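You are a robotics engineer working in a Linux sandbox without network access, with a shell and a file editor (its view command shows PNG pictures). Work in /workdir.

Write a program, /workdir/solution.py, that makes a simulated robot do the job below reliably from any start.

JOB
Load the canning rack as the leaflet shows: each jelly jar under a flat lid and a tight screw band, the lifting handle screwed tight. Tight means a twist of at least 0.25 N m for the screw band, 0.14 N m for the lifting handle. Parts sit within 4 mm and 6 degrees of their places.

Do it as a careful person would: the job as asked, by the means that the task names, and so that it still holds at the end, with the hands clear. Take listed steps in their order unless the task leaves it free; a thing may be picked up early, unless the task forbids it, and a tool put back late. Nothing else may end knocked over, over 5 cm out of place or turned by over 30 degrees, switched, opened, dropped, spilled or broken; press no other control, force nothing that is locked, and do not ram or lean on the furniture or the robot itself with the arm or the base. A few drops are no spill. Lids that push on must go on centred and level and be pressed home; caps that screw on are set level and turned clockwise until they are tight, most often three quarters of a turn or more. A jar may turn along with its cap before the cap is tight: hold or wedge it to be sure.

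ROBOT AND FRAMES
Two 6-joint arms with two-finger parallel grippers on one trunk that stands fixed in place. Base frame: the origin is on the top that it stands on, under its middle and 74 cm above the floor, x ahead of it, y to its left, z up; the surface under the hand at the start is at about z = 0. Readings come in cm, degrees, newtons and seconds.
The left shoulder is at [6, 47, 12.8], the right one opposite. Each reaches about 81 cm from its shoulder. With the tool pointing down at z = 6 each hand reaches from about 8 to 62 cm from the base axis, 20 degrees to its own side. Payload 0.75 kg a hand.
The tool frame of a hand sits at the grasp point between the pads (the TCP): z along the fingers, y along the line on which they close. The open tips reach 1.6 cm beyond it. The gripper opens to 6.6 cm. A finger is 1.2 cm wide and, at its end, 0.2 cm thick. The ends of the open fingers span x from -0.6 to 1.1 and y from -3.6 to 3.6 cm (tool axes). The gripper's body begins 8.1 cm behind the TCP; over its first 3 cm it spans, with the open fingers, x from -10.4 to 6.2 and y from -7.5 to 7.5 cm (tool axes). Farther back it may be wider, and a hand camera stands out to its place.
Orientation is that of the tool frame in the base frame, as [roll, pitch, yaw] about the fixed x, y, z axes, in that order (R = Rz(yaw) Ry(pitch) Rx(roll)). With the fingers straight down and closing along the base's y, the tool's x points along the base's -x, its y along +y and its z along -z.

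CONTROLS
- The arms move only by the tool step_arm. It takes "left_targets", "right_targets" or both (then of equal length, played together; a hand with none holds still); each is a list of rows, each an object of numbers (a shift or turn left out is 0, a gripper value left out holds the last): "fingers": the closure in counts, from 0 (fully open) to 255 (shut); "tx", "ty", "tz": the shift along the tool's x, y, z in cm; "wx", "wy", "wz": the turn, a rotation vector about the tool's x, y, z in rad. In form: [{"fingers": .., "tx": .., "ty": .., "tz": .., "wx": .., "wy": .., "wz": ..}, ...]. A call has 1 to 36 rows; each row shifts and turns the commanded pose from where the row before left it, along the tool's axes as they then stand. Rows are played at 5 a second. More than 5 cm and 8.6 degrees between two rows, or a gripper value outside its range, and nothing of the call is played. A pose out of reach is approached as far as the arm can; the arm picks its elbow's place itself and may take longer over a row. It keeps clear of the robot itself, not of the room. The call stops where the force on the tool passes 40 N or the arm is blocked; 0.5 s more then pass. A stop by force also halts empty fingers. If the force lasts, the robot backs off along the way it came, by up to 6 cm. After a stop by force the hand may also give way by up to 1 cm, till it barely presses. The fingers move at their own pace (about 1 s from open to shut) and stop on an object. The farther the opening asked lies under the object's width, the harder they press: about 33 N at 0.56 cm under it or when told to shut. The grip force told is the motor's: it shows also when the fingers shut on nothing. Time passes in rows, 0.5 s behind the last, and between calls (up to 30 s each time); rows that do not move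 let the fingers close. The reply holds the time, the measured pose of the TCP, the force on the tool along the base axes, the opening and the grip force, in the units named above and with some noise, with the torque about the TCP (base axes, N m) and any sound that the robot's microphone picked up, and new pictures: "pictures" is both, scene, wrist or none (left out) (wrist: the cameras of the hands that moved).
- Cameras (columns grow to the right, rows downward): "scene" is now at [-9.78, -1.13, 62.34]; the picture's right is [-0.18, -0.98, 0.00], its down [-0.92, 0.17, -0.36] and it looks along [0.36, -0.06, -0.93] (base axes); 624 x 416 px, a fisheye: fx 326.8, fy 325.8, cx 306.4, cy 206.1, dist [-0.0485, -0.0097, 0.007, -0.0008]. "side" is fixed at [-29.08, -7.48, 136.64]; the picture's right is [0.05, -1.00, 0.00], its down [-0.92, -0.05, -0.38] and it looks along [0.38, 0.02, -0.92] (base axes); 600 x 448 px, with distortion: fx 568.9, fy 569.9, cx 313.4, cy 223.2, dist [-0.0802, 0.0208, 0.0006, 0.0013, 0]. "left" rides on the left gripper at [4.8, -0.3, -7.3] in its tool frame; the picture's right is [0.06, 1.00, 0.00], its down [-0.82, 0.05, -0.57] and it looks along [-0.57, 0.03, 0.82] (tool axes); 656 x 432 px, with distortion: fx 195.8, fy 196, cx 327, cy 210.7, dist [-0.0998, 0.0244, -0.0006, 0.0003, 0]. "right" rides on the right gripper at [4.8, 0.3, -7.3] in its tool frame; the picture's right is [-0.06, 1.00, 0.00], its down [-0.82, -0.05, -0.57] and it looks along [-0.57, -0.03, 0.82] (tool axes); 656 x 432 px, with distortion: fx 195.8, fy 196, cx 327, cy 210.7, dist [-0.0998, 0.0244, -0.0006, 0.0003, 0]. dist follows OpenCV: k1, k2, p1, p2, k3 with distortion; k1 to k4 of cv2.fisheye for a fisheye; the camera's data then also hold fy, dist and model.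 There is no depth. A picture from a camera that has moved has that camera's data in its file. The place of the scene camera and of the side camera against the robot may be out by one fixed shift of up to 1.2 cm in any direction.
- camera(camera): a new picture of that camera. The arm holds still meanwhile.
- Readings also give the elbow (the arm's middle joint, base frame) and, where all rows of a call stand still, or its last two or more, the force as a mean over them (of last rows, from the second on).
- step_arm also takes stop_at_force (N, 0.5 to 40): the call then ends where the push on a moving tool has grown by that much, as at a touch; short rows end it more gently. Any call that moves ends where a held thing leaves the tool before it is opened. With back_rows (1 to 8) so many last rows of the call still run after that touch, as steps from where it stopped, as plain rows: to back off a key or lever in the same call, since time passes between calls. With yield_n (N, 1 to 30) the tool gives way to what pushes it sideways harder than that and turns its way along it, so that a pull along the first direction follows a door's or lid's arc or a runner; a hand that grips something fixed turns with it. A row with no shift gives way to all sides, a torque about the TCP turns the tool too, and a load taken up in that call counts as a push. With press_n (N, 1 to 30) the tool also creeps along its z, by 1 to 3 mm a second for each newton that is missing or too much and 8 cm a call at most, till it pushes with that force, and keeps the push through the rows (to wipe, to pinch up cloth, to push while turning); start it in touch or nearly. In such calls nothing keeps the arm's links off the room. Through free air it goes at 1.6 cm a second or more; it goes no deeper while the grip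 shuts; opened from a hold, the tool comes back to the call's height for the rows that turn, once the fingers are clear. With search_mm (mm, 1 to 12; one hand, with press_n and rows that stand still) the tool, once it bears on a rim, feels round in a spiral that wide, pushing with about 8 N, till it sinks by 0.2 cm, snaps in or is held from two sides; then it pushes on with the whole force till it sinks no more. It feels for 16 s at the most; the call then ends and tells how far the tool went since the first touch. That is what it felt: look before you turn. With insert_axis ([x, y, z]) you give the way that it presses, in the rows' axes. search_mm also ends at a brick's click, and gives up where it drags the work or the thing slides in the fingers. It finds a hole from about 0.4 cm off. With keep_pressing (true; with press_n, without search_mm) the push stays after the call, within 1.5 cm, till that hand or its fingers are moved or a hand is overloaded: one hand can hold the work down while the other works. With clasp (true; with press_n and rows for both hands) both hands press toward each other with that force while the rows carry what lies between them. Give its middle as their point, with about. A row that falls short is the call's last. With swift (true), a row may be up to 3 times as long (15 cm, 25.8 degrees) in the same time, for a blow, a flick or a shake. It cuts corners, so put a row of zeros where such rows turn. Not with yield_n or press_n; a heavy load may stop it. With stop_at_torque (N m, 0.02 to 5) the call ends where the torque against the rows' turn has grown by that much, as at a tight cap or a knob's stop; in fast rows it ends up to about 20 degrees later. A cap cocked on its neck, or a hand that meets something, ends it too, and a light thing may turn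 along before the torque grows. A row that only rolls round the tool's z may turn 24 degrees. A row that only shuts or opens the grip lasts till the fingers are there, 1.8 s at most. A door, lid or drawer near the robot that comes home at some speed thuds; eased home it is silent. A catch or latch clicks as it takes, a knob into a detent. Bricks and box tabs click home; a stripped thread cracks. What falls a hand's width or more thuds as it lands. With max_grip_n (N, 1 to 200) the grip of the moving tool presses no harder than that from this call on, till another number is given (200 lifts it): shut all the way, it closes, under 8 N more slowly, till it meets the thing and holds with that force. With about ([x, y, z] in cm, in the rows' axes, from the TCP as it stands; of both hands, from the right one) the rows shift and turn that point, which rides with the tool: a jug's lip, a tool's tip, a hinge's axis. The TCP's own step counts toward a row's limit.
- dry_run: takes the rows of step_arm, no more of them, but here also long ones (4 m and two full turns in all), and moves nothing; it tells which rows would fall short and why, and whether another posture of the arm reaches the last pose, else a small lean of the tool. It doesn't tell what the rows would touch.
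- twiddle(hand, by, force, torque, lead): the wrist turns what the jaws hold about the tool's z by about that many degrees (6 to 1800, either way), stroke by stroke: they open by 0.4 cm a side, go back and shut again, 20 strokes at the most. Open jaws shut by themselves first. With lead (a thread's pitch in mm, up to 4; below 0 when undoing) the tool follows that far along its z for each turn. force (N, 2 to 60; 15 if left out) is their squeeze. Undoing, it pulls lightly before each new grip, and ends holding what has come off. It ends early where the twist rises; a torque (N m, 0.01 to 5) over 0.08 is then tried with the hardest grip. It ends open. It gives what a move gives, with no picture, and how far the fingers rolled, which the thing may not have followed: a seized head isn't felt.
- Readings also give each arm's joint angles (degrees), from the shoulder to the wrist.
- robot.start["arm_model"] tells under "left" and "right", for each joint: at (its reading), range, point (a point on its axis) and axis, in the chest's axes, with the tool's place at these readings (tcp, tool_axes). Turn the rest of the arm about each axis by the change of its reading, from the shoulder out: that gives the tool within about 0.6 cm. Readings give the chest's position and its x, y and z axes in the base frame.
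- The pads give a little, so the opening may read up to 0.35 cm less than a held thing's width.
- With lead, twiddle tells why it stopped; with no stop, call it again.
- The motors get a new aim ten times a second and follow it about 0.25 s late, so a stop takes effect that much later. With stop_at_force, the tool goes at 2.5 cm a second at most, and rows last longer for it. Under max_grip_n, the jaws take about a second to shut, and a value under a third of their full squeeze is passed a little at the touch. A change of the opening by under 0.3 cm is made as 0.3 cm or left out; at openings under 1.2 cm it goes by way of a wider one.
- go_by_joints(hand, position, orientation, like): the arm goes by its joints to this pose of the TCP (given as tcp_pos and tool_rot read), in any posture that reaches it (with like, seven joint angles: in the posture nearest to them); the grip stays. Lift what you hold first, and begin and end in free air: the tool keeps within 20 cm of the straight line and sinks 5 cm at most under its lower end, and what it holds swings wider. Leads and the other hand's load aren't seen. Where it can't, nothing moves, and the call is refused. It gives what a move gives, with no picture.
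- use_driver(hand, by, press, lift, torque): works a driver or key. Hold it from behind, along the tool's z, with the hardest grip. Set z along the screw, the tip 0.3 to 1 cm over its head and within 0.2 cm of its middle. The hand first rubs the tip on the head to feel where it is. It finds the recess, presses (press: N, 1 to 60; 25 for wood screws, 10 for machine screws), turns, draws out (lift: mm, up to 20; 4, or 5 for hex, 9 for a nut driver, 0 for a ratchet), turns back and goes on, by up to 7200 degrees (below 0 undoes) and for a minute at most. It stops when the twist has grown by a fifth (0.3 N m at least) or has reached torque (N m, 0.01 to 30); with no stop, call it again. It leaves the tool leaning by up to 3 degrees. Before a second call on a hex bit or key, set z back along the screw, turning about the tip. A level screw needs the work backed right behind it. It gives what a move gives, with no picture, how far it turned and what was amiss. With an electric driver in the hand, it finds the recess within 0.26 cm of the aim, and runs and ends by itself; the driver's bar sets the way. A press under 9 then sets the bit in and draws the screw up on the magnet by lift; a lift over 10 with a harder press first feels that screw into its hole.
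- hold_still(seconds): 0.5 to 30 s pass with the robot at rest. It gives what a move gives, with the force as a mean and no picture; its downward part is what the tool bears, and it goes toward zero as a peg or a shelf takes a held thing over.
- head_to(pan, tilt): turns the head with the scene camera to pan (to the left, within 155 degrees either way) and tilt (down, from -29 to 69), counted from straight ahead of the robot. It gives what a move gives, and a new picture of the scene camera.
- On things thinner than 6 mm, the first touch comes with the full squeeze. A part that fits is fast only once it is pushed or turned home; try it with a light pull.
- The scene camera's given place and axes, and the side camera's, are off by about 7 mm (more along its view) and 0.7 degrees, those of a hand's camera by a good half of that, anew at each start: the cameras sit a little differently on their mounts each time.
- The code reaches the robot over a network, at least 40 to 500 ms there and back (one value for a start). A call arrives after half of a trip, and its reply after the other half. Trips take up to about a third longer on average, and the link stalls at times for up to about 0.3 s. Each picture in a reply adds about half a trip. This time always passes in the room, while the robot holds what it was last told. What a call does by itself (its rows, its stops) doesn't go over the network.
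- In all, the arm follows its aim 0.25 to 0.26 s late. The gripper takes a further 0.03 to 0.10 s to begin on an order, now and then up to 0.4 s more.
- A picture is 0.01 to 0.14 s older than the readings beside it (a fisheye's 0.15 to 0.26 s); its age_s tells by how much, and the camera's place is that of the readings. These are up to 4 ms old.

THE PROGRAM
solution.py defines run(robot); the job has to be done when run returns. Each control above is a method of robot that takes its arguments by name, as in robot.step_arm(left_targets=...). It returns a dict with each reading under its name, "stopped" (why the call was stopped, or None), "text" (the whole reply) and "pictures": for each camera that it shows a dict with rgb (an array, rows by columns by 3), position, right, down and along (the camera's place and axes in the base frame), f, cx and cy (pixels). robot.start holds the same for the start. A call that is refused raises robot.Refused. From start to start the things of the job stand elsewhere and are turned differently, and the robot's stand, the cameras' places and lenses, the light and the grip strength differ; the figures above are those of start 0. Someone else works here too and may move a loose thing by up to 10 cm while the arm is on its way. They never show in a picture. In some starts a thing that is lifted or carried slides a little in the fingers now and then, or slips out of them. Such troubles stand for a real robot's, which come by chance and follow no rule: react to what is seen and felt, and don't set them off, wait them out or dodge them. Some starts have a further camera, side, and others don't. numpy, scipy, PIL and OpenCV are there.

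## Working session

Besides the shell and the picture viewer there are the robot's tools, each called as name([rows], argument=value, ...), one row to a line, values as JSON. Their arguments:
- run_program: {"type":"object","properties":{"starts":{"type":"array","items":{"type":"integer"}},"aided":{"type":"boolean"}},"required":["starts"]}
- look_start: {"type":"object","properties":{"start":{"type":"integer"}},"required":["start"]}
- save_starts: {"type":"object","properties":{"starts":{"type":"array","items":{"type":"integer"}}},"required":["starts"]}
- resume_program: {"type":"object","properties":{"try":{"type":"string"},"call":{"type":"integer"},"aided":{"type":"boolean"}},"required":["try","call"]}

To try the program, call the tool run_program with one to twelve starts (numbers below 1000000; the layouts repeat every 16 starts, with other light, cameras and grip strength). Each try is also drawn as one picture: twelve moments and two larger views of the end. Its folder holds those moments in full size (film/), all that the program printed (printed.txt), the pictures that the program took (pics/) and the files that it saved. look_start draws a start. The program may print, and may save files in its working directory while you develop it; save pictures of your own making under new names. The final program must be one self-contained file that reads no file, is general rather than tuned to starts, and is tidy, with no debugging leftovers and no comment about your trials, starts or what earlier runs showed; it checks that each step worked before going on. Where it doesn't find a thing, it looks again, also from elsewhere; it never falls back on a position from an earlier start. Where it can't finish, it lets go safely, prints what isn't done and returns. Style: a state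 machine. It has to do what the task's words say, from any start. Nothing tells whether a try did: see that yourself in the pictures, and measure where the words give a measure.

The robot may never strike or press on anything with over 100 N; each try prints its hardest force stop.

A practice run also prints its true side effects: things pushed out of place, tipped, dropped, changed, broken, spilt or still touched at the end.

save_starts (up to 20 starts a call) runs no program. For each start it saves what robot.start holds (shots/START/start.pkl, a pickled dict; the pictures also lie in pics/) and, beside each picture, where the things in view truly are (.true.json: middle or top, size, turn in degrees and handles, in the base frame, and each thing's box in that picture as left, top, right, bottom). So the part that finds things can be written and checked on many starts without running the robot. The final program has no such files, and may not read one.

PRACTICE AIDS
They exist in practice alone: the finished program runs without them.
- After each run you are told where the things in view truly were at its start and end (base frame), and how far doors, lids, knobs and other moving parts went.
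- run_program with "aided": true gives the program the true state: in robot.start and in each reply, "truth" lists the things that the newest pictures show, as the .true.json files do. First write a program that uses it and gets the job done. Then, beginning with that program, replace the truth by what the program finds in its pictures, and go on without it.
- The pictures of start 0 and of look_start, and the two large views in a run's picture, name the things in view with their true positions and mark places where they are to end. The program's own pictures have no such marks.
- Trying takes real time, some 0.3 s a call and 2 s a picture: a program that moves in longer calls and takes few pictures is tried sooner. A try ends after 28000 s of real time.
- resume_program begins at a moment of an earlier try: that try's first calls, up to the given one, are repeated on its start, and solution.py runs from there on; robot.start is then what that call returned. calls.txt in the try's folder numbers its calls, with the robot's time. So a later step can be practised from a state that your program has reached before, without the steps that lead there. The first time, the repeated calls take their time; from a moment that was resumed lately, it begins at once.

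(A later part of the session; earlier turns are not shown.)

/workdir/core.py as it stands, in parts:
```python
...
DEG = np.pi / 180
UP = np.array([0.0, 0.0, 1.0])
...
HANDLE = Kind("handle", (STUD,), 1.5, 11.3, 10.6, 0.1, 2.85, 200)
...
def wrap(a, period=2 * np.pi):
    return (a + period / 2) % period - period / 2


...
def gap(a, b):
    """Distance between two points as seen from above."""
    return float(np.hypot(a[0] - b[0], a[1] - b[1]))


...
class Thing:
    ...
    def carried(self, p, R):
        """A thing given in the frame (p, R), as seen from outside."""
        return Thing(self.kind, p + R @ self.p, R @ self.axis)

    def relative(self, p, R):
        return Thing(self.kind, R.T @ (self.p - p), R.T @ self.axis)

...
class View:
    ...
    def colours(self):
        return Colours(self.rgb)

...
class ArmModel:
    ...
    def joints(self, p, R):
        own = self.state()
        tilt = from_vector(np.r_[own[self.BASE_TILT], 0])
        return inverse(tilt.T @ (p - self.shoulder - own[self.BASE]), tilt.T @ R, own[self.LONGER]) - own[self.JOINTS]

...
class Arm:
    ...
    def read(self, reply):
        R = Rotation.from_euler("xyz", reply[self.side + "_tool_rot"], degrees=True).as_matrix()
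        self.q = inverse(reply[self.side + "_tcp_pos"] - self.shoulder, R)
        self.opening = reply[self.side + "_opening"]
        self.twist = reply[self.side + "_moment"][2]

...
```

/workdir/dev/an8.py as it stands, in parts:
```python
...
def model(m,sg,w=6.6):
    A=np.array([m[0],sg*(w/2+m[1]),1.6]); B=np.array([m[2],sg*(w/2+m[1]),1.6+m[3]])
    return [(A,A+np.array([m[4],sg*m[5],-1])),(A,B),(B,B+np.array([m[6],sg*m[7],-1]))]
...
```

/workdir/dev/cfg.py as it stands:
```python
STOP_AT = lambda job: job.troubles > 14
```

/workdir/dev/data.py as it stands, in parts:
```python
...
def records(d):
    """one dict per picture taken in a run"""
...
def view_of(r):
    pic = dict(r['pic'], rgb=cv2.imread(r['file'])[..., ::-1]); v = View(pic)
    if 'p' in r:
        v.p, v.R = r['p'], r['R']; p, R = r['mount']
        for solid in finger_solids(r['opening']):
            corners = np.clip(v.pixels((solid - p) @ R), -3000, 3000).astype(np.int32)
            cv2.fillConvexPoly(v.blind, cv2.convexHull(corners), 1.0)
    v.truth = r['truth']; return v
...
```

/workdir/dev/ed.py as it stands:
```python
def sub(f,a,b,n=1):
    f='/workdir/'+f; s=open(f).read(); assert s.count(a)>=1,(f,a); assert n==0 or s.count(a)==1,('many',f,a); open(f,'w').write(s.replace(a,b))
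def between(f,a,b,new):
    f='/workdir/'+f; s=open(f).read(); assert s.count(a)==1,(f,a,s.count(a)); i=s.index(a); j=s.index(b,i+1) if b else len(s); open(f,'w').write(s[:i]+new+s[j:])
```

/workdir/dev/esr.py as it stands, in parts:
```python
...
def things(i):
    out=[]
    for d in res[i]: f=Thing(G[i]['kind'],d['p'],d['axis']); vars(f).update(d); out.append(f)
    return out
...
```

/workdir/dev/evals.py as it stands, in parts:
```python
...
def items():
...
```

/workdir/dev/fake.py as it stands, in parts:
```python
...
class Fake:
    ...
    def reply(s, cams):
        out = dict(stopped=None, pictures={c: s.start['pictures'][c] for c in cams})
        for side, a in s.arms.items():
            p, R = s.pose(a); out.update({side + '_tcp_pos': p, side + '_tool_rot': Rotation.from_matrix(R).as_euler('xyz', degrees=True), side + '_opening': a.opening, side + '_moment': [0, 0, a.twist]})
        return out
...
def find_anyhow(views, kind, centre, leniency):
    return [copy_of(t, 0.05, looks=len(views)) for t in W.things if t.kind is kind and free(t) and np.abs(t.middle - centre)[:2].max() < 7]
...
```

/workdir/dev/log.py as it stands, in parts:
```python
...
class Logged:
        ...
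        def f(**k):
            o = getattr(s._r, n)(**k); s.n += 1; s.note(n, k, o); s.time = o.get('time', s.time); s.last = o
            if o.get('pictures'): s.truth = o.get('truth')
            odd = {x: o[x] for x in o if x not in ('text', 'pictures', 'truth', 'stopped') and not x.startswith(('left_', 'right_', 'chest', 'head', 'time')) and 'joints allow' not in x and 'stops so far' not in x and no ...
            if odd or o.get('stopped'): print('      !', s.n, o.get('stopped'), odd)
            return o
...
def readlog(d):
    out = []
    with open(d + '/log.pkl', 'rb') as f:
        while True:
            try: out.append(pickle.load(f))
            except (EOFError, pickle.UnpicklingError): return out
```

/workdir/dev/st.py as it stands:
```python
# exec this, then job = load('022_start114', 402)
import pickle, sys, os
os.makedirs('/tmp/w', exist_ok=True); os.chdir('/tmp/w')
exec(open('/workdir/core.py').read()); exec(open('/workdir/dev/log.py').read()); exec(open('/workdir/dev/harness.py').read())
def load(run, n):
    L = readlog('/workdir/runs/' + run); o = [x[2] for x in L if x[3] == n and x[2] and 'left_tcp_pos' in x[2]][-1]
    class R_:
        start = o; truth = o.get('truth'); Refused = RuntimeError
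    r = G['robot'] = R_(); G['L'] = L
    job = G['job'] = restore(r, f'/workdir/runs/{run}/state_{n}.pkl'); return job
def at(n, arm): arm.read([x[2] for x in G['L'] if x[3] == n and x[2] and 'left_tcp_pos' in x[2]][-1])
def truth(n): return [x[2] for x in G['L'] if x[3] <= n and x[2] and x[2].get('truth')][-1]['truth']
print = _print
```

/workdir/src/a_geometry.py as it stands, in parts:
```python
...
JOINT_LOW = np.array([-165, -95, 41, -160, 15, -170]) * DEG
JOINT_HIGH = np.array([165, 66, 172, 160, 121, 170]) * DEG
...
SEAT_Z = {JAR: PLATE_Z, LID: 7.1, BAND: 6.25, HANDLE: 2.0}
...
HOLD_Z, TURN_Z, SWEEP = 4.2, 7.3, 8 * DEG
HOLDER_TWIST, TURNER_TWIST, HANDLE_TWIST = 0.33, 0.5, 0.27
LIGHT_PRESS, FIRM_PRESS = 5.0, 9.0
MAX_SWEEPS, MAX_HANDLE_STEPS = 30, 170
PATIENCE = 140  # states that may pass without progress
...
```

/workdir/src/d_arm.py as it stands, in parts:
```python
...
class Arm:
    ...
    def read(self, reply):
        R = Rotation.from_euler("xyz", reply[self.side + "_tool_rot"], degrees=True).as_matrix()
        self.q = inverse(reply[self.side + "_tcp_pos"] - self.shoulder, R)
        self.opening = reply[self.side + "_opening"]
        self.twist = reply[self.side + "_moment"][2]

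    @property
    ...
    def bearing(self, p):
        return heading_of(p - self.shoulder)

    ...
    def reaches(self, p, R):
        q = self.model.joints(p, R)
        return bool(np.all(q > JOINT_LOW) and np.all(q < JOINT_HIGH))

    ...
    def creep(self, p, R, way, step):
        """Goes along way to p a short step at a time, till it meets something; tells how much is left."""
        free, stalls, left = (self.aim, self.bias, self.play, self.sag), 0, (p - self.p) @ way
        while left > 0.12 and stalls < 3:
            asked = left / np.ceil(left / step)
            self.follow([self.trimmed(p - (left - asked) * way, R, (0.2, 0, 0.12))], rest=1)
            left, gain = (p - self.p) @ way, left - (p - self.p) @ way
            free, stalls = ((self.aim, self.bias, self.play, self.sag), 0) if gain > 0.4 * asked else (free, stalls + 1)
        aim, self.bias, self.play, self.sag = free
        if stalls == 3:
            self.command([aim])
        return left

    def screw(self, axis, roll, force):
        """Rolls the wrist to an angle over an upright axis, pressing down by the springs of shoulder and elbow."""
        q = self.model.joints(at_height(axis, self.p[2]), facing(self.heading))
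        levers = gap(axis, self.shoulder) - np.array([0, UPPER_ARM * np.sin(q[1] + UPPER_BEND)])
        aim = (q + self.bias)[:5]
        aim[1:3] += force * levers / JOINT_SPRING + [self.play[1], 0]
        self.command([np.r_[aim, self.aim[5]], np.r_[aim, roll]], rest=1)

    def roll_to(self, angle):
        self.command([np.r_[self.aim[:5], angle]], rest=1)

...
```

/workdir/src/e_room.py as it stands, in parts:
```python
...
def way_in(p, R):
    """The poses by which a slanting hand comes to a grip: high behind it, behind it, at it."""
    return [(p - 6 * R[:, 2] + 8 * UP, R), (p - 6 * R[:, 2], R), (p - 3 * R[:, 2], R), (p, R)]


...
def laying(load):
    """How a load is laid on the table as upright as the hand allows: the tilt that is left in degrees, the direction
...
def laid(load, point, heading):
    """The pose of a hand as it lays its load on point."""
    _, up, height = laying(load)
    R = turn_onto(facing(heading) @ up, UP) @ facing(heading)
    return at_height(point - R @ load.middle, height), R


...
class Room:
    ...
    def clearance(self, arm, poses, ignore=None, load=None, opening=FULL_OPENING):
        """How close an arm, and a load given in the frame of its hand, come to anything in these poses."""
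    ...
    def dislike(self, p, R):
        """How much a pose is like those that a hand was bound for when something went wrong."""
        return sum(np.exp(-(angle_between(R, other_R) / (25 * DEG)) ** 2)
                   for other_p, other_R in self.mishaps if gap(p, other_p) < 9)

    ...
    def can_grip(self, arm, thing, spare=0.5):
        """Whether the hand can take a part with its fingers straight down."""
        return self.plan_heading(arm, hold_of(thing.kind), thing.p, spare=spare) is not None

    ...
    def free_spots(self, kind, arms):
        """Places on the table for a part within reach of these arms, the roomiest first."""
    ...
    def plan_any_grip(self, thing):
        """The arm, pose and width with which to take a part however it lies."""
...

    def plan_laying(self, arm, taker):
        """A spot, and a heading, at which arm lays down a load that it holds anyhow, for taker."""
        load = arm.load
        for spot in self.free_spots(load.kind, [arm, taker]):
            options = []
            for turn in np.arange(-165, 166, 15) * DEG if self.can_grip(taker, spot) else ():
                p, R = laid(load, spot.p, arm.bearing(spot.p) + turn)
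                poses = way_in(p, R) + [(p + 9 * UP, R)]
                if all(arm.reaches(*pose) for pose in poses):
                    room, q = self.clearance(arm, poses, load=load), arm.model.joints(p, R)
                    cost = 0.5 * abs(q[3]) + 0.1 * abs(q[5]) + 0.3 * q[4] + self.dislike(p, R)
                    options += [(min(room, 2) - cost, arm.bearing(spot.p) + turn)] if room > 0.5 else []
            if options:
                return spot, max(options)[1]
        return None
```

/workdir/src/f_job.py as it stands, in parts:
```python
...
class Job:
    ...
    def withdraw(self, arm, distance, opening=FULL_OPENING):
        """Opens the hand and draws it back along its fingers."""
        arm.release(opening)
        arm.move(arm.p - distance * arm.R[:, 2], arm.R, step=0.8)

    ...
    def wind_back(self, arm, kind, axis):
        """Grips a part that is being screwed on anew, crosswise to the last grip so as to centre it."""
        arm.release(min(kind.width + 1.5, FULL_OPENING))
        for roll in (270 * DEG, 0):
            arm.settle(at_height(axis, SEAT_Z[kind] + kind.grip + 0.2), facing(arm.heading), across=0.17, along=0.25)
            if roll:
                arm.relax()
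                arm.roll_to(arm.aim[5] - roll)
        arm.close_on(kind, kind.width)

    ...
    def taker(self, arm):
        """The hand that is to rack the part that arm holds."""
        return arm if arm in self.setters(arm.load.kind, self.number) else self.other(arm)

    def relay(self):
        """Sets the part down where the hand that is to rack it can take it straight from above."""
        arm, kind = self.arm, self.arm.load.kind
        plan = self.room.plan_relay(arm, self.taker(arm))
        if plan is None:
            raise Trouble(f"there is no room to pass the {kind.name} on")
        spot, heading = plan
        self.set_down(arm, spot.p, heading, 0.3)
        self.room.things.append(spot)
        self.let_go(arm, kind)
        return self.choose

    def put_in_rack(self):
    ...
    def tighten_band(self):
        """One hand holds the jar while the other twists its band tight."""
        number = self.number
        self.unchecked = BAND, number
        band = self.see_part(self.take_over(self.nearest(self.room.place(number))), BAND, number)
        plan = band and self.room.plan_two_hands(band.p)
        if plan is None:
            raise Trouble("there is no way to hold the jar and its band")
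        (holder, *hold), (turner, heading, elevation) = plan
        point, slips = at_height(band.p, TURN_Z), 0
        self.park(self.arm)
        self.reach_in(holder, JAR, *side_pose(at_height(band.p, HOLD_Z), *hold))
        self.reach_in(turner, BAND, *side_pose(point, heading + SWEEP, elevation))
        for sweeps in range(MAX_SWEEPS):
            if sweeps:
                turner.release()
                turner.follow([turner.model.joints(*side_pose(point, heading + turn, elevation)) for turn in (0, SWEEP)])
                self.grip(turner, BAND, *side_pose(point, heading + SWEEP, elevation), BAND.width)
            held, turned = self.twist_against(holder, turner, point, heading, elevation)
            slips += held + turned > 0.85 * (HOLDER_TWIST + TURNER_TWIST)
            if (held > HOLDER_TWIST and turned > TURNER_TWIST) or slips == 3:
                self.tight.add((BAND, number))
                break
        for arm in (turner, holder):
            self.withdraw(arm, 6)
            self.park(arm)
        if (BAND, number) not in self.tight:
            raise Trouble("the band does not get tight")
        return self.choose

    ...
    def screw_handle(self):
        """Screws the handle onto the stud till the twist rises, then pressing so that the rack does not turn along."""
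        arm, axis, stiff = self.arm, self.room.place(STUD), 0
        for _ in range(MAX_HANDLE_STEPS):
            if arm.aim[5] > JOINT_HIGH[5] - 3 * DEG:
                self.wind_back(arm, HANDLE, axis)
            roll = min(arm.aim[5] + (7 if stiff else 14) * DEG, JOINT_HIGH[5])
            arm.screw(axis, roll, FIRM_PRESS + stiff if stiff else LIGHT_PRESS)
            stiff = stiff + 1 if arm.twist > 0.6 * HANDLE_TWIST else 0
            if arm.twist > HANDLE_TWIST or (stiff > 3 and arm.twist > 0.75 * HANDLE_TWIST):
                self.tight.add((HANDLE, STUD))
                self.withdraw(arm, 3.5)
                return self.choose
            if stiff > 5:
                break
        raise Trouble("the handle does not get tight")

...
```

```bash
cd /workdir; cat > /tmp/t2.py <<'E'
exec(open('/workdir/dev/st.py').read())
L=readlog('/workdir/runs/024_start200')
for lo,hi in ((126,135),(173,181),(189,198),(205,214)):
    for name,k,o,n in L:
        if o and 'left_tcp_pos' in o and lo<=n<=hi: print(n,np.array(o['left_tcp_pos']),np.array(o['left_force']),np.array(o['left_tool_rot']), np.array([sum(r.get(a,0) for r in k['left_targets']) for a in ('tx','ty','tz')]), np.array(o['left_joint angles']))
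    print()
E
python3 /tmp/t2.py
```

```text
126 [21.57 28.99  5.02] [ 2.3 -0.9  4.8] [179.9  -1.5 135.1] [-0.04 -0.13  1.71] [ 49.1 -10.    0.  137.9   0.   53.7   4.2]
127 [21.53 28.94  4.64] [ 1.6 -1.1  4.3] [-179.9   -1.2  135.5] [-0.02 -0.09  0.27] [ 49.1  -9.7   0.  138.4   0.2  52.6   4.5]
128 [21.55 28.94  4.34] [-0.5 -1.3  4. ] [-179.9   -1.5  135.1] [-0.11  0.08  0.27] [ 49.1  -9.    0.  138.4   0.2  52.1   4. ]
129 [21.55 28.93  4.07] [ 0.1 -2.   4.4] [-180.    -1.7  135.1] [0.09 0.01 0.33] [ 49.1  -8.5   0.  138.6   0.2  51.6   4. ]
130 [21.55 28.94  3.79] [ 0.5 -0.8  6.5] [-180.    -1.8  135.4] [-0.01  0.    0.27] [ 49.1  -8.    0.  138.7   0.2  51.1   4.4]
131 [21.55 28.95  3.77] [-0.1  0.  17.3] [-180.    -1.8  135.4] [-0.01  0.    0.27] [ 49.1  -8.    0.  138.8   0.2  51.    4.4]
132 [21.56 28.95  3.76] [-1.   2.2 31.2] [-179.8   -1.5  135.3] [0.04 0.01 0.27] [ 49.   -8.2   0.  139.    0.4  50.6   4. ]
133 [21.57 28.95  3.76] [-5.9  9.2 33.8] [-179.9   -1.4  135.3] [0.04 0.   0.2 ] [ 49.   -8.2   0.  139.    0.3  50.6   4. ]
134 [21.56 28.94  3.77] [-1.9  2.2  4.4] [-179.9   -1.4  135.3] [-0.06 -0.01 -0.73] [ 49.1  -8.2   0.  139.    0.2  50.6   4.2]
135 [21.56 28.94  3.77] [-0.9  0.9 -5. ] [-179.9   -1.4  135.2] [-0.39 -0.02 -0.49] [ 49.1  -8.2   0.  139.    0.2  50.6   4.1]

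173 [21.5  28.99  4.89] [ 1.3 -0.9  3.8] [179.7  -1.6 135.6] [0.   0.01 1.79] [ 49.4  -9.9   0.  138.   -0.2  53.5   5.1]
174 [21.49 28.88  4.58] [ 0.2 -1.6  4.2] [179.9  -1.3 135.5] [-0.04  0.01  0.29] [ 49.4  -9.5   0.  138.3   0.   52.5   4.9]
175 [21.51 28.97  4.34] [ 0.6 -2.3  3.7] [-179.8   -1.8  135.4] [0.01 0.07 0.28] [ 49.   -8.9   0.  138.4   0.4  52.3   4.2]
176 [21.49 28.98  4.05] [ 0.2 -1.4  3.9] [-179.7   -1.5  135.3] [0.01 0.01 0.3 ] [ 49.   -8.7   0.  138.9   0.6  51.3   3.9]
177 [21.5  29.03  3.74] [ 1.7 -1.3  3.8] [179.9  -1.4 135.4] [-0.03 -0.04  0.27] [ 49.2  -8.3   0.  139.2   0.1  50.6   4.5]
178 [21.5  29.03  3.72] [-4.9  6.7 14.2] [179.9  -1.4 135.4] [-0.1  -0.01  0.23] [ 49.2  -8.3   0.  139.2   0.1  50.5   4.5]
179 [21.51 29.02  3.72] [-8.3  9.6 29.2] [179.9  -1.4 135.3] [-0.05 -0.    0.23] [ 49.2  -8.3   0.  139.2   0.1  50.5   4.4]
180 [21.51 29.01  3.72] [ 0.8 -0.4  1. ] [179.9  -1.4 135.2] [-0.03 -0.    0.22] [ 49.3  -8.3   0.  139.3   0.   50.5   4.4]Traceback (most recent call last):
  File "/tmp/t2.py", line 5, in <module>
    if o and 'left_tcp_pos' in o and lo<=n<=hi: print(n,np.array(o['left_tcp_pos']),np.array(o['left_force']),np.array(o['left_tool_rot']), np.array([sum(r.get(a,0) for r in k['left_targets']) for a in ('tx','ty','tz')]), np.array(o['left_joint angles']))
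                                                                                                                                                                              ~^^^^^^^^^^^^^^^^
KeyError: 'left_targets'
```

```bash
cd /workdir; cat > /tmp/e5.py <<'E'
exec(open('/workdir/dev/ed.py').read())
sub('src/d_arm.py', '''        self.twist = reply[self.side + "_moment"][2]
''', '''        self.force, self.twist = np.array(reply[self.side + "_force"]), reply[self.side + "_moment"][2]
''')
sub('src/d_arm.py', "        while left > 0.12 and stalls < 3:\n", "        while left > 0.12 and stalls < (3 if -self.force @ way < 20 else 2):\n")
sub('src/d_arm.py', "        if stalls == 3:\n", "        if left > 0.12:\n")
between('src/e_room.py', "    def plan_laying(", None, '''    def layings(self, arm, taker):
        """Spots, and headings, at which arm can lay down a load that it holds anyhow, for taker; the best first."""
        load = arm.load
        for spot in self.free_spots(load.kind, [arm, taker]):
            options = []
            for turn in np.arange(-165, 166, 15) * DEG if self.can_grip(taker, spot) else ():
                p, R = laid(load, spot.p, arm.bearing(spot.p) + turn)
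                poses = way_in(p, R) + [(p + 9 * UP, R)]
                if all(arm.reaches(*pose) for pose in poses):
                    room, q = self.clearance(arm, poses, load=load), arm.model.joints(p, R)
                    cost = 0.5 * abs(q[3]) + 0.1 * abs(q[5]) + 0.3 * q[4] + self.dislike(p, R)
                    options += [(min(room, 2) - cost, arm.bearing(spot.p) + turn)] if room > 0.5 else []
            yield from ((spot, heading) for _, heading in sorted(options, reverse=True))

    def plan_laying(self, arm, taker):
        """The best laying after which a part that cannot be stood up at once can be gripped in a better way."""
        tilt, fallback = laying(arm.load)[0], None
        for spot, heading in islice(self.layings(arm, taker), 50):
            thing, fallback = arm.load.carried(*laid(arm.load, spot.p, heading)), fallback or (spot, heading)
            grip = tilt >= 90 and self.plan_any_grip(thing)
            if tilt < 90 or (grip and laying(thing.relative(*grip[1:3]))[0] < tilt):
                return spot, heading
        return fallback
''')
sub('src/f_job.py', '''        self.room.things.append(spot)
        self.withdraw(arm, 6)
''', '''        self.room.things.append(spot)
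        self.room.mishaps += [(p, R)] * (tilt >= 90)
        self.withdraw(arm, 6)
''')
E
python3 /tmp/e5.py; ./build.sh; grep -n "force\|moment" dev/fake.py | head
cat > /tmp/t3.py <<'E'
exec(open('/workdir/dev/st.py').read())
import time
for n in (75,122,169):
    job=load('024_start200',n); arm=job.arm; t=time.time()
    pl=job.room.plan_laying(arm,job.taker(arm)); th=arm.load.carried(*laid(arm.load,pl[0].p,pl[1])); print(n,pl[0].p,pl[1]/DEG,th.axis,time.time()-t)
    g=job.room.plan_any_grip(th); print(g[0].side,g[2][:,2],laying(th.relative(*g[1:3])))
E
python3 /tmp/t3.py
cat > /tmp/t1.py <<'E'
import sys, time, resource, types
__name__='x'
exec(open('/workdir/dev/data.py').read())
mem=lambda s:print(s,resource.getrusage(0).ru_maxrss>>10)
mem('start')
R=[r for r in records('/workdir/runs/024_start201') if 820<r['n']<=832 and r['cam']!='scene']; mem('records')
vs=[view_of(r) for r in R]; mem('views')
for v in vs: v.colours.slopes
mem('colours'); print({k:(v.dtype,v.shape) for k,v in vars(vs[0].colours).items() if hasattr(v,'dtype')})
a=find_anyhow(vs,HANDLE,np.array([43.5,41.6,1.5]),0); mem('done'); print([(x.p,x.axis,x.score) for x in a])
E
python3 /tmp/t1.py
```

```text
2231 solution.py
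126:            p, R = s.pose(a); out.update({side + '_tcp_pos': p, side + '_tool_rot': Rotation.from_matrix(R).as_euler('xyz', degrees=True), side + '_opening': a.opening, side + '_moment': [0, 0, a.twist]})
75 [22. 28.  0.] -64.89909245378777 [-0.42  0.91  0.  ] 0.3404219150543213
left [ 0.13 -0.28 -0.95] (0, array([-0.95, -0.  , -0.31]), np.float64(4.503998854902445))
122 [22. 28.  0.] -64.89909245378777 [-0.42  0.91  0.  ] 0.3426213264465332
left [ 0.13 -0.28 -0.95] (0, array([-0.95, -0.  , -0.31]), np.float64(4.503998854902449))
169 [22. 28.  0.] -64.89909245378777 [-0.42  0.91  0.  ] 0.33295416831970215
left [ 0.13 -0.28 -0.95] (0, array([-0.95, -0.  , -0.31]), np.float64(4.503998854902452))
start 99
records 119
views 145
colours 309
{'log': (dtype('float32'), (432, 656, 3)), 'sharp': (dtype('float32'), (432, 656, 3)), 'light': (dtype('float32'), (432, 656)), 'warmth': (dtype('float32'), (432, 656)), 'purple': (dtype('float32'), (432, 656)), 'gold': (dtype('float32'), (432, 656)), 'wood': (dtype('float32'), (432, 656)), 'black': (dtype('float32'), (432, 656)), 'metal': (dtype('float32'), (432, 656)), 'paper': (dtype('float32'), (432, 656)), 'table': (dtype('float32'), (432, 656))}
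done 564
[(array([47.34, 46.02,  1.45]), array([-0.64, -0.77, -0.01]), np.float64(0.8334568145971939))]
```

```bash
cd /workdir; sed -i "126s/side + '_moment': \[0, 0, a.twist\]/side + '_moment': [0, 0, a.twist], side + '_force': [0, 0, 0]/" dev/fake.py; (timeout 560 python3 dev/fake.py 0 8 0.02 0.25 2>&1 | grep " L[0-9]" > /tmp/f0 &  timeout 560 python3 dev/fake.py 8 16 0.02 0.25 2>&1 | grep " L[0-9]" > /tmp/f1; wait); cat /tmp/f0 /tmp/f1
```

```text
0 L0 OK calls 1425 rows 7807 cpu 33 {'relay': 3, 'survey': 11, 'search': 1, 'recover': 7, 'examine': 21, 'fetch_anyhow': 4}
1 L1 OK calls 1327 rows 6672 cpu 25 {'relay': 7, 'survey': 6, 'search': 0, 'recover': 4, 'examine': 15, 'fetch_anyhow': 4}
2 L2 OK calls 1310 rows 6672 cpu 25 {'relay': 4, 'survey': 7, 'search': 2, 'recover': 3, 'examine': 16, 'fetch_anyhow': 3}
3 L3 OK calls 1396 rows 7401 cpu 27 {'relay': 4, 'survey': 10, 'search': 0, 'recover': 7, 'examine': 20, 'fetch_anyhow': 5}
4 L4 OK calls 1141 rows 5418 cpu 23 {'relay': 5, 'survey': 6, 'search': 0, 'recover': 1, 'examine': 7, 'fetch_anyhow': 4}
5 L5 OK calls 1422 rows 7462 cpu 33 {'relay': 7, 'survey': 11, 'search': 0, 'recover': 5, 'examine': 23, 'fetch_anyhow': 3}
6 L6 OK calls 1213 rows 5970 cpu 25 {'relay': 5, 'survey': 5, 'search': 0, 'recover': 3, 'examine': 14, 'fetch_anyhow': 2}
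7 L7 OK calls 1695 rows 9371 cpu 35 {'relay': 3, 'survey': 16, 'search': 5, 'recover': 9, 'examine': 23, 'fetch_anyhow': 11}
8 L8 OK calls 1267 rows 6333 cpu 25 {'relay': 6, 'survey': 7, 'search': 0, 'recover': 5, 'examine': 13, 'fetch_anyhow': 3}
9 L9 OK calls 1597 rows 8142 cpu 32 {'relay': 7, 'survey': 12, 'search': 1, 'recover': 9, 'examine': 25, 'fetch_anyhow': 7}
10 L10 OK calls 1356 rows 6625 cpu 28 {'relay': 8, 'survey': 7, 'search': 2, 'recover': 5, 'examine': 10, 'fetch_anyhow': 4}
11 L11 OK calls 1120 rows 5770 cpu 21 {'relay': 2, 'survey': 5, 'search': 1, 'recover': 2, 'examine': 11, 'fetch_anyhow': 3}
12 L12 OK calls 1434 rows 7454 cpu 28 {'relay': 3, 'survey': 11, 'search': 1, 'recover': 6, 'examine': 21, 'fetch_anyhow': 6}
13 L13 OK calls 1054 rows 5364 cpu 21 {'relay': 1, 'survey': 5, 'search': 0, 'recover': 2, 'examine': 10, 'fetch_anyhow': 2}
14 L14 OK calls 1438 rows 7604 cpu 30 {'relay': 4, 'survey': 9, 'search': 0, 'recover': 6, 'examine': 21, 'fetch_anyhow': 5}
15 L15 OK calls 1498 rows 7994 cpu 32 {'relay': 5, 'survey': 11, 'search': 1, 'recover': 8, 'examine': 19, 'fetch_anyhow': 7}
```

```bash
cd /workdir; for d in runs/024_start2{00,03,04,05,06,08,09,10,11}; do echo "== $d"; grep -h "two hands\|tighten_band" $d/verbose.txt | awk '/tighten_band/{printf "\n  "} /two hands/{printf "%s/%s ", $5, $7}'; echo; grep -h " screw " $d/verbose.txt | tail -5 | awk '{for(i=1;i<=NF;i++) if($i=="twist") printf "%s ", $(i+1)}'; echo; grep -h "measure handle" $d/verbose.txt | cut -c1-150; done
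```

```text
== runs/024_start200

  0.27/-0.09 0.48/-0.21 0.76/-0.62 
  0.53/-0.7 
  0.6/-0.38 
  0.75/-0.4 
0.09 0.22 0.24 0.25 0.44 
    1395 measure handle [28.79  9.6   2.25] -> handle [28.76  9.64  1.96] 0.95 err [-0.04 -0.36 -0.09] tilt 0.0/0.0
== runs/024_start203

  0.7/-0.34 
  0.34/-0.07 0.23/-0.01 0.39/-0.23 0.58/-0.44 
  0.38/-0.14 0.41/-0.18 0.64/-0.41 
  0.68/-0.38 
0.06 0.23 0.23 0.27 0.32 
    1000 measure handle [28.42 -5.29  2.25] -> handle [28.42 -5.28  1.92] 0.93 err [ 0.02 -0.08 -0.13] tilt 0.0/0.0
== runs/024_start204

  0.46/-0.15 -0.03/-0.04 0.5/-0.25 0.73/-0.53 
  0.36/-0.14 0.56/-0.37 
  0.05/-0.18 0.25/-0.3 0.46/-0.32 0.65/-0.52 
  0.64/-0.4 
0.17 0.2 0.24 0.15 0.32 
    1057 measure handle [25.72 -8.88  2.25] -> handle [25.73 -8.86  2.16] 0.90 err [-0.17  0.14  0.11] tilt 0.0/0.0
== runs/024_start205

  0.64/-0.37 
  0.41/-0.23 0.53/-0.36 
  0.19/-0.04 0.19/-0.13 0.47/-0.56 0.59/-0.58 
  0.41/-0.1 0.46/-0.21 0.65/-0.27 0.69/-0.38 
0.2 0.0 0.12 0.15 0.49 
    981 measure handle [28.95 -5.16  2.25] -> handle [28.95 -5.18  1.96] 0.85 err [-0.45  0.32 -0.09] tilt 0.0/0.0 BIG
== runs/024_start206

  0.67/-0.38 
  0.53/-0.35 
  0.45/-0.37 0.29/-0.28 0.27/-0.27 0.51/-0.41 
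  0.77/-0.53 
0.07 0.07 0.1 0.23 0.28 
    971 measure handle [30.42  0.4   2.25] -> handle [30.4   0.42  1.78] 0.94 err [ 0.1  -0.18 -0.27] tilt 0.0/0.0
== runs/024_start208

  0.53/-0.26 0.4/-0.28 0.49/-0.43 0.58/-0.49 
  0.46/-0.32 0.51/-0.22 0.44/-0.28 0.61/-0.43 
  0.71/-0.43 
  0.54/-0.04 0.92/-0.51 
0.09 0.22 0.17 0.22 0.29 
    1108 measure handle [28.62  0.12  2.25] -> handle [28.62  0.1   2.2 ] 0.86 err [-0.18  0.1   0.15] tilt 0.0/0.0
== runs/024_start209

  0.42/-0.34 0.86/-0.41 
  0.49/-0.29 0.38/-0.32 0.13/-0.25 0.5/-0.38 0.7/-0.36 
  0.61/-0.17 0.78/-0.47 
  0.74/-0.4 
0.06 0.05 0.12 0.25 0.39 
    1058 measure handle [34.95 11.09  2.25] -> handle [34.93 11.11  1.92] 0.82 err [-0.07  0.31 -0.13] tilt 0.0/0.0
== runs/024_start210

  0.57/-0.52 
  0.6/-0.37 
  0.65/-0.24 0.61/-0.31 0.58/-0.32 0.64/-0.39 
  0.29/-0.04 0.4/-0.19 0.63/-0.42 
0.03 0.08 0.24 0.29 0.31 
    1201 measure handle [31.22 -8.4   2.25] -> handle [31.16 -8.38  2.47] 0.71 err [-0.34 -0.08  0.42] tilt 0.0/0.0
    1217 measure handle [31.23 -8.44  2.25] -> handle [31.23 -8.42  1.99] 0.79 err [-0.27 -0.12 -0.06] tilt 0.0/0.0
== runs/024_start211

  0.84/-0.4 
  0.67/-0.48 
  0.51/-0.25 0.57/-0.47 
  0.62/-0.36 
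0.07 0.05 0.12 0.26 0.28 
    1045 measure handle [30.59  2.01  2.25] -> handle [30.56  2.03  2.14] 0.75 err [-0.14  0.13  0.09] tilt 0.0/0.0
```

```bash
cd /workdir; cat > /tmp/t4.py <<'E'
exec(open('/workdir/dev/st.py').read())
import glob,re
for d in sorted(glob.glob('/workdir/runs/024_start2*')):
    L={n:o for name,k,o,n in readlog(d) if o and o.get('truth')}
    txt=open(d+'/verbose.txt').read().split('\n'); cur=None; segs=[]
    for l in txt:
        if re.match(r'\d+ t=\d+ tighten_band',l): cur=dict(n=int(l.split()[0]),steps=[]); segs.append(cur)
        elif re.match(r'\d+ t=',l) and cur and 'end' not in cur: cur['end']=int(l.split()[0])
        m=re.match(r'\s+(\d+) measure band .*-> band \[(.*?)\]',l)
        if m and cur and 'p' not in cur: cur['p']=np.array(m[2].split(),float)
        m=re.match(r'\s+(\d+) two hands turner (\S+) holder (\S+)',l)
        if m: cur['steps'].append((int(m[1]),float(m[2]),float(m[3])))
    for s in segs:
        def rel(n):
            T=L[n]['truth']; f=lambda name:min((t for t in T if t['name']==name),key=lambda t:gap(t['centre'],s['p']))
            return f('screw band')['yaw']-f('homemade jelly jar')['yaw']
        try:
            r0=rel(s['n']+3); w=lambda n:int(-wrap(rel(n)-r0,360))
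            print(d[-3:],'pre',w(s['steps'][0][0]-1),' '.join('%d:%.2f/%.2f'%(w(n),a,-b) for n,a,b in s['steps']),'end',w(s['end']))
        except Exception as e: print(d[-3:],'?',e)
E
python3 /tmp/t4.py
```

```text
200 pre 0 0:0.27/0.09 1:0.48/0.21 2:0.76/0.62 end 2
200 pre 0 1:0.53/0.70 end 2
200 pre -1 1:0.60/0.38 end 1
200 pre 0 2:0.75/0.40 end 2
201 pre 0 1:0.36/0.13 2:0.50/0.51 2:0.60/0.59 end 2
201 pre 0 -1:0.36/0.33 0:0.30/0.21 0:0.29/0.25 1:0.47/0.34 1:0.41/0.19 1:0.32/0.22 1:0.33/0.24 1:0.46/0.39 1:0.40/0.26 1:0.25/0.24 1:0.46/0.27 2:0.54/0.42 end 2
201 pre 0 1:0.31/0.15 1:0.41/0.37 2:0.53/0.42 end 2
201 pre 1 2:0.78/0.37 end 2
203 pre 0 2:0.70/0.34 end 1
203 pre 1 2:0.34/0.07 2:0.23/0.01 1:0.39/0.23 2:0.58/0.44 end 2
203 pre 0 2:0.38/0.14 2:0.41/0.18 3:0.64/0.41 end 3
203 pre -1 0:0.68/0.38 end 0
204 pre 1 0:0.46/0.15 0:-0.03/0.04 1:0.50/0.25 3:0.73/0.53 end 3
204 pre 0 0:0.36/0.14 2:0.56/0.37 end 2
204 pre 0 0:0.05/0.18 1:0.25/0.30 3:0.46/0.32 4:0.65/0.52 end 4
204 pre -1 0:0.64/0.40 end 1
205 pre -1 1:0.64/0.37 end 1
205 pre 0 2:0.41/0.23 3:0.53/0.36 end 3
205 pre 0 0:0.19/0.04 0:0.19/0.13 1:0.47/0.56 2:0.59/0.58 end 2
205 pre 0 1:0.41/0.10 1:0.46/0.21 1:0.65/0.27 2:0.69/0.38 end 2
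206 pre 0 1:0.67/0.38 end 1
206 pre 0 1:0.53/0.35 end 2
206 pre 0 1:0.45/0.37 1:0.29/0.28 1:0.27/0.27 2:0.51/0.41 end 1
206 pre 0 2:0.77/0.53 end 2
207 pre 0 0:0.32/0.17 1:0.56/0.24 2:0.76/0.47 end 2
207 pre 0 1:0.46/0.28 2:0.50/0.47 2:0.49/0.47 3:0.45/0.32 3:0.46/0.39 2:0.64/0.57 end 3
207 pre -1 0:0.31/0.17 1:0.42/0.33 2:0.77/0.75 end 2
207 pre 0 2:0.75/0.63 end 2
208 pre 0 0:0.53/0.26 1:0.40/0.28 1:0.49/0.43 2:0.58/0.49 end 2
208 pre 0 1:0.46/0.32 0:0.51/0.22 1:0.44/0.28 1:0.61/0.43 end 1
208 pre 0 2:0.71/0.43 end 2
208 pre 0 2:0.54/0.04 5:0.92/0.51 end 5
209 pre 0 2:0.42/0.34 3:0.86/0.41 end 4
209 pre -1 1:0.49/0.29 2:0.38/0.32 2:0.13/0.25 2:0.50/0.38 2:0.70/0.36 end 2
209 pre 0 1:0.61/0.17 3:0.78/0.47 end 3
209 pre 0 2:0.74/0.40 end 2
210 pre -1 1:0.57/0.52 end 1
210 pre 0 0:0.60/0.37 end 1
210 pre 0 2:0.65/0.24 1:0.61/0.31 1:0.58/0.32 1:0.64/0.39 end 1
210 pre 0 0:0.29/0.04 1:0.40/0.19 2:0.63/0.42 end 2
211 pre 0 2:0.84/0.40 end 2
211 pre 0 2:0.67/0.48 end 2
211 pre -1 1:0.51/0.25 2:0.57/0.47 end 2
211 pre 0 1:0.62/0.36 end 2
```

```bash
cd /workdir; cat > /tmp/t5.py <<'E'
exec(open('/workdir/dev/st.py').read())
import glob,re
for d in sorted(glob.glob('/workdir/runs/024_start2*')+glob.glob('/workdir/runs/022_start*')):
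    L={n:o for name,k,o,n in readlog(d) if o and o.get('truth')}
    rows=[];on=False
    for l in open(d+'/verbose.txt'):
        if re.match(r'\d+ t=',l): on='screw_handle' in l
        m=re.match(r'\s+(\d+) screw q6 (\S+) .* f (\S+) F .* twist (\S+) open (\S+)',l)
        if m and on: rows.append((int(m[1]),float(m[2]),float(m[3]),float(m[4])))
    if not rows: continue
    def yaw(n,name):
        t=[t for t in L[n]['truth'] if t['name']==name]; return t[0]['yaw'] if t else np.nan
    tw=np.array([r[3] for r in rows[:-8]])
    print(d[-3:],'grip %.0f'%max(L[rows[-1][0]]['left_gripper_force'],L[rows[-1][0]]['right_gripper_force']),'free %.2f+-%.2f'%(tw.mean(),tw.std()),' | '.join('q%d h%.0f r%.0f %.2f'%(q,-wrap(yaw(n,'lifting handle')-yaw(rows[-1][0],'lifting handle'),360),yaw(n,'canning rack'),t) for n,q,f,t in rows[-7:]))
E
python3 /tmp/t5.py
```

```text
103 grip 33 free 0.06+-0.02 q124 h-66 r-90 0.07 | q138 h-52 r-90 0.07 | q152 h-38 r-90 0.06 | q166 h-24 r-90 0.10 | q170 h-20 r-90 0.10 | q-87 h-7 r-90 0.24 | q-80 h-0 r-90 0.30
105 grip 32 free 0.04+-0.03 q124 h-73 r-88 0.05 | q138 h-59 r-88 0.03 | q152 h-45 r-88 0.02 | q166 h-31 r-88 0.04 | q170 h-27 r-88 0.01 | q-86 h-13 r-88 0.10 | q-73 h-0 r-88 0.30
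106 grip 27 free 0.04+-0.02 q12 h-52 r-91 0.06 | q25 h-39 r-91 0.08 | q39 h-25 r-91 0.12 | q53 h-11 r-91 0.24 | q60 h-9 r-91 0.17 | q67 h-9 r-91 0.08 | q80 h-0 r-91 0.29
111 grip 29 free 0.05+-0.02 q138 h-61 r-91 0.04 | q151 h-47 r-91 0.04 | q165 h-33 r-91 0.02 | q169 h-29 r-91 -0.01 | q-87 h-16 r-91 0.15 | q-74 h-4 r-91 0.27 | q-67 h-0 r-91 0.29
113 grip 26 free 0.05+-0.03 q170 h-26 r93 0.10 | q-86 h-13 r93 0.17 | q-79 h-11 r93 0.18 | q-72 h-11 r92 0.06 | q-59 h-1 r92 0.23 | q-51 h-0 r92 0.12 | q-38 h-0 r92 0.31
115 grip 33 free 0.07+-0.02 q151 h-43 r-78 0.08 | q165 h-28 r-78 0.06 | q169 h-24 r-78 0.11 | q-88 h-11 r-78 0.26 | q-81 h-5 r-78 0.31 | q-154 h-0 r-78 0.25 | q-147 h-0 r-78 0.39
200 grip 33 free 0.05+-0.02 q152 h-41 r-90 0.07 | q165 h-27 r-90 0.10 | q169 h-23 r-90 0.09 | q-88 h-11 r-90 0.22 | q-81 h-4 r-90 0.24 | q-74 h-2 r-90 0.25 | q-68 h-0 r-90 0.44
203 grip 32 free 0.06+-0.02 q151 h-46 r-90 0.04 | q165 h-32 r-90 0.06 | q170 h-28 r-90 0.06 | q-87 h-14 r-90 0.23 | q-80 h-9 r-90 0.23 | q-73 h-5 r-90 0.27 | q-67 h-0 r-90 0.32
204 grip 27 free 0.07+-0.02 q165 h-36 r-93 0.06 | q170 h-32 r-93 0.06 | q-87 h-19 r-93 0.17 | q-80 h-13 r-93 0.20 | q-73 h-9 r-93 0.24 | q-66 h-9 r-93 0.15 | q-53 h-0 r-93 0.32
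205 grip 21 free 0.06+-0.03 q-38 h-4 r-83 0.19 | q-31 h-4 r-83 0.14 | q-17 h-4 r-83 0.20 | q-9 h-4 r-83 0.00 | q4 h-3 r-83 0.12 | q18 h-2 r-83 0.15 | q31 h-0 r-83 0.49
206 grip 28 free 0.06+-0.02 q137 h-62 r-88 0.06 | q151 h-48 r-88 0.07 | q165 h-34 r-88 0.07 | q169 h-30 r-88 0.07 | q-87 h-17 r-88 0.10 | q-73 h-4 r-88 0.23 | q-67 h-0 r-88 0.28
208 grip 33 free 0.06+-0.02 q151 h-42 r-90 0.12 | q165 h-28 r-90 0.06 | q170 h-24 r-90 0.09 | q-87 h-11 r-90 0.22 | q-80 h-9 r-90 0.17 | q-73 h-7 r-90 0.22 | q-67 h-0 r-90 0.29
209 grip 33 free 0.05+-0.02 q138 h-61 r93 0.03 | q152 h-47 r93 0.04 | q166 h-33 r93 0.06 | q170 h-29 r93 0.05 | q-87 h-16 r93 0.12 | q-73 h-3 r93 0.25 | q-67 h-0 r93 0.39
210 grip 30 free 0.06+-0.02 q138 h-59 r-91 0.00 | q152 h-45 r-91 0.08 | q166 h-31 r-91 0.03 | q170 h-27 r-91 0.08 | q-87 h-14 r-91 0.24 | q-80 h-7 r-91 0.29 | q-151 h-0 r-91 0.31
211 grip 33 free 0.07+-0.02 q123 h-66 r-79 0.09 | q137 h-52 r-79 0.09 | q151 h-38 r-79 0.07 | q165 h-24 r-79 0.05 | q170 h-19 r-79 0.12 | q-87 h-7 r-79 0.26 | q-81 h-0 r-79 0.28
```

```bash
cd /workdir; sed -i 's/rows\[-7:\]/rows[-16:]/; s/for d in sorted(.*/for d in ["\/workdir\/runs\/024_start205","\/workdir\/runs\/022_start113","\/workdir\/runs\/022_start106","\/workdir\/runs\/024_start204"]:/' /tmp/t5.py; python3 /tmp/t5.py; grep " screw " runs/024_start205/verbose.txt | tail -14 | cut -c1-160
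```

```text
205 grip 21 free 0.06+-0.03 q152 h-51 r-83 0.05 | q166 h-37 r-83 0.07 | q170 h-33 r-83 0.06 | q-87 h-19 r-83 0.19 | q-80 h-16 r-83 0.18 | q-73 h-12 r-83 0.18 | q-66 h-8 r-83 0.20 | q-58 h-8 r-83 -0.01 | q-45 h-4 r-83 0.22 | q-38 h-4 r-83 0.19 | q-31 h-4 r-83 0.14 | q-17 h-4 r-83 0.20 | q-9 h-4 r-83 0.00 | q4 h-3 r-83 0.12 | q18 h-2 r-83 0.15 | q31 h-0 r-83 0.49
113 grip 26 free 0.05+-0.03 q54 h-142 r93 0.04 | q68 h-129 r93 0.01 | q82 h-115 r93 0.02 | q96 h-100 r93 0.01 | q110 h-86 r93 0.03 | q124 h-73 r93 0.08 | q138 h-59 r93 0.09 | q152 h-45 r93 -0.02 | q166 h-31 r93 0.03 | q170 h-26 r93 0.10 | q-86 h-13 r93 0.17 | q-79 h-11 r93 0.18 | q-72 h-11 r92 0.06 | q-59 h-1 r92 0.23 | q-51 h-0 r92 0.12 | q-38 h-0 r92 0.31
106 grip 27 free 0.04+-0.02 q165 h-168 r-91 0.02 | q170 h-164 r-91 0.04 | q-86 h-150 r-91 0.03 | q-72 h-136 r-91 0.06 | q-58 h-122 r-91 0.03 | q-44 h-108 r-91 0.04 | q-30 h-94 r-91 0.03 | q-16 h-80 r-91 0.04 | q-3 h-67 r-91 0.03 | q12 h-52 r-91 0.06 | q25 h-39 r-91 0.08 | q39 h-25 r-91 0.12 | q53 h-11 r-91 0.24 | q60 h-9 r-91 0.17 | q67 h-9 r-91 0.08 | q80 h-0 r-91 0.29
204 grip 27 free 0.07+-0.02 q39 h-162 r-93 0.06 | q53 h-148 r-93 0.02 | q67 h-134 r-93 0.05 | q81 h-120 r-93 0.05 | q95 h-106 r-93 0.10 | q109 h-92 r-93 0.03 | q123 h-79 r-93 0.07 | q137 h-64 r-93 0.06 | q151 h-50 r-93 0.10 | q165 h-36 r-93 0.06 | q170 h-32 r-93 0.06 | q-87 h-19 r-93 0.17 | q-80 h-13 r-93 0.20 | q-73 h-9 r-93 0.24 | q-66 h-9 r-93 0.15 | q-53 h-0 r-93 0.32
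    956 screw q6 170 off [ 0.06 -0.01] z 12.63 f 5.0 F [-5.1 -9.4  7.3] twist 0.06 open 2.9
    963 screw q6 -87 off [ 0.06 -0.04] z 12.69 f 5.0 F [ 1.9  2.8 15.2] twist 0.19 open 2.9
    964 screw q6 -80 off [ 0.08 -0.06] z 12.54 f 10.0 F [ 2.5  2.4 17.6] twist 0.18 open 2.9
    965 screw q6 -73 off [ 0.06 -0.06] z 12.33 f 11.0 F [ 5.4  7.7 24.9] twist 0.18 open 2.9
    966 screw q6 -66 off [ 0.08 -0.06] z 12.21 f 12.0 F [ 3.7  7.  23.8] twist 0.2 open 2.9
    967 screw q6 -58 off [ 0.05 -0.1 ] z 11.39 f 13.0 F [ 4.6  6.9 17.8] twist -0.01 open 2.75
    968 screw q6 -45 off [ 0.05 -0.07] z 11.02 f 5.0 F [ 5.6  9.7 16.3] twist 0.22 open 2.58
    969 screw q6 -38 off [ 0.03 -0.1 ] z 10.64 f 10.0 F [ 2.5  3.8 18.1] twist 0.19 open 2.5
    970 screw q6 -31 off [ 0.03 -0.14] z 9.88 f 11.0 F [ 1.7  3.3 14.8] twist 0.14 open 2.33
    971 screw q6 -17 off [ 0.02 -0.06] z 9.37 f 5.0 F [-1.7 -3.3  4.1] twist 0.2 open 2.1
    972 screw q6 -9 off [ 0.02 -0.13] z 8.51 f 10.0 F [ 6.  11.  13.7] twist 0.0 open 1.7
    973 screw q6 4 off [-0.01 -0.12] z 8.09 f 5.0 F [2.4 2.6 8.9] twist 0.12 open 1.45
    974 screw q6 18 off [-0.03 -0.18] z 7.60 f 5.0 F [-3.9 -5.4  4. ] twist 0.15 open 1.15
    975 screw q6 31 off [-0.01 -0.14] z 7.48 f 5.0 F [-0.4 -1.8 14.2] twist 0.49 open 1.2
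```

```bash
cd /workdir; cat > /tmp/e6.py <<'E'
exec(open('/workdir/dev/ed.py').read())
sub('src/d_arm.py', '''        self.opening = reply[self.side + "_opening"]
''', '''        self.opening, self.squeeze = reply[self.side + "_opening"], reply[self.side + "_gripper_force"]
''')
sub('src/a_geometry.py', "HOLDER_TWIST, TURNER_TWIST, HANDLE_TWIST = 0.33, 0.5, 0.27\nLIGHT_PRESS, FIRM_PRESS = 5.0, 9.0\n",
 "HOLDER_TWIST, TURNER_TWIST, HANDLE_TWIST = 0.38, 0.55, 0.27\nLIGHT_PRESS, FIRM_PRESS, FULL_SQUEEZE = 5.0, 9.0, 33.0\n")
sub('src/f_job.py', "held + turned > 0.85 * (HOLDER_TWIST + TURNER_TWIST)", "held + turned > 0.8 * (HOLDER_TWIST + TURNER_TWIST)")
sub('src/f_job.py', "arm.roll_to(arm.aim[5] - roll)", "arm.roll_to(max(arm.aim[5] - roll, JOINT_LOW[5]))")
sub('src/f_job.py', '''            if arm.aim[5] > JOINT_HIGH[5] - 3 * DEG:
''', '''            slid = arm.p[2] < SEAT_Z[HANDLE] + HANDLE.grip - 0.7
            if slid or arm.aim[5] > JOINT_HIGH[5] - 3 * DEG:
''')
sub('src/f_job.py', "arm.screw(axis, roll, FIRM_PRESS + stiff if stiff else LIGHT_PRESS)", "arm.screw(axis, roll, (FIRM_PRESS + stiff) * arm.squeeze / FULL_SQUEEZE if stiff else LIGHT_PRESS)")
E
python3 /tmp/e6.py; sed -i "126s/side + '_force': \[0, 0, 0\]/side + '_force': [0, 0, 0], side + '_gripper_force': 30/" dev/fake.py; ./build.sh; python3 dev/fake.py 0 1 | grep " L[0-9]"; ./build.sh dev/harness.py dev/cfg.py; mkdir -p old/v7; cp src/* old/v7/
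```

```text
2232 solution.py
0 L0 OK calls 917 rows 4499 cpu 18 {'relay': 3, 'survey': 2, 'search': 0, 'recover': 0, 'examine': 1, 'fetch_anyhow': 1}
2364 solution.py
```

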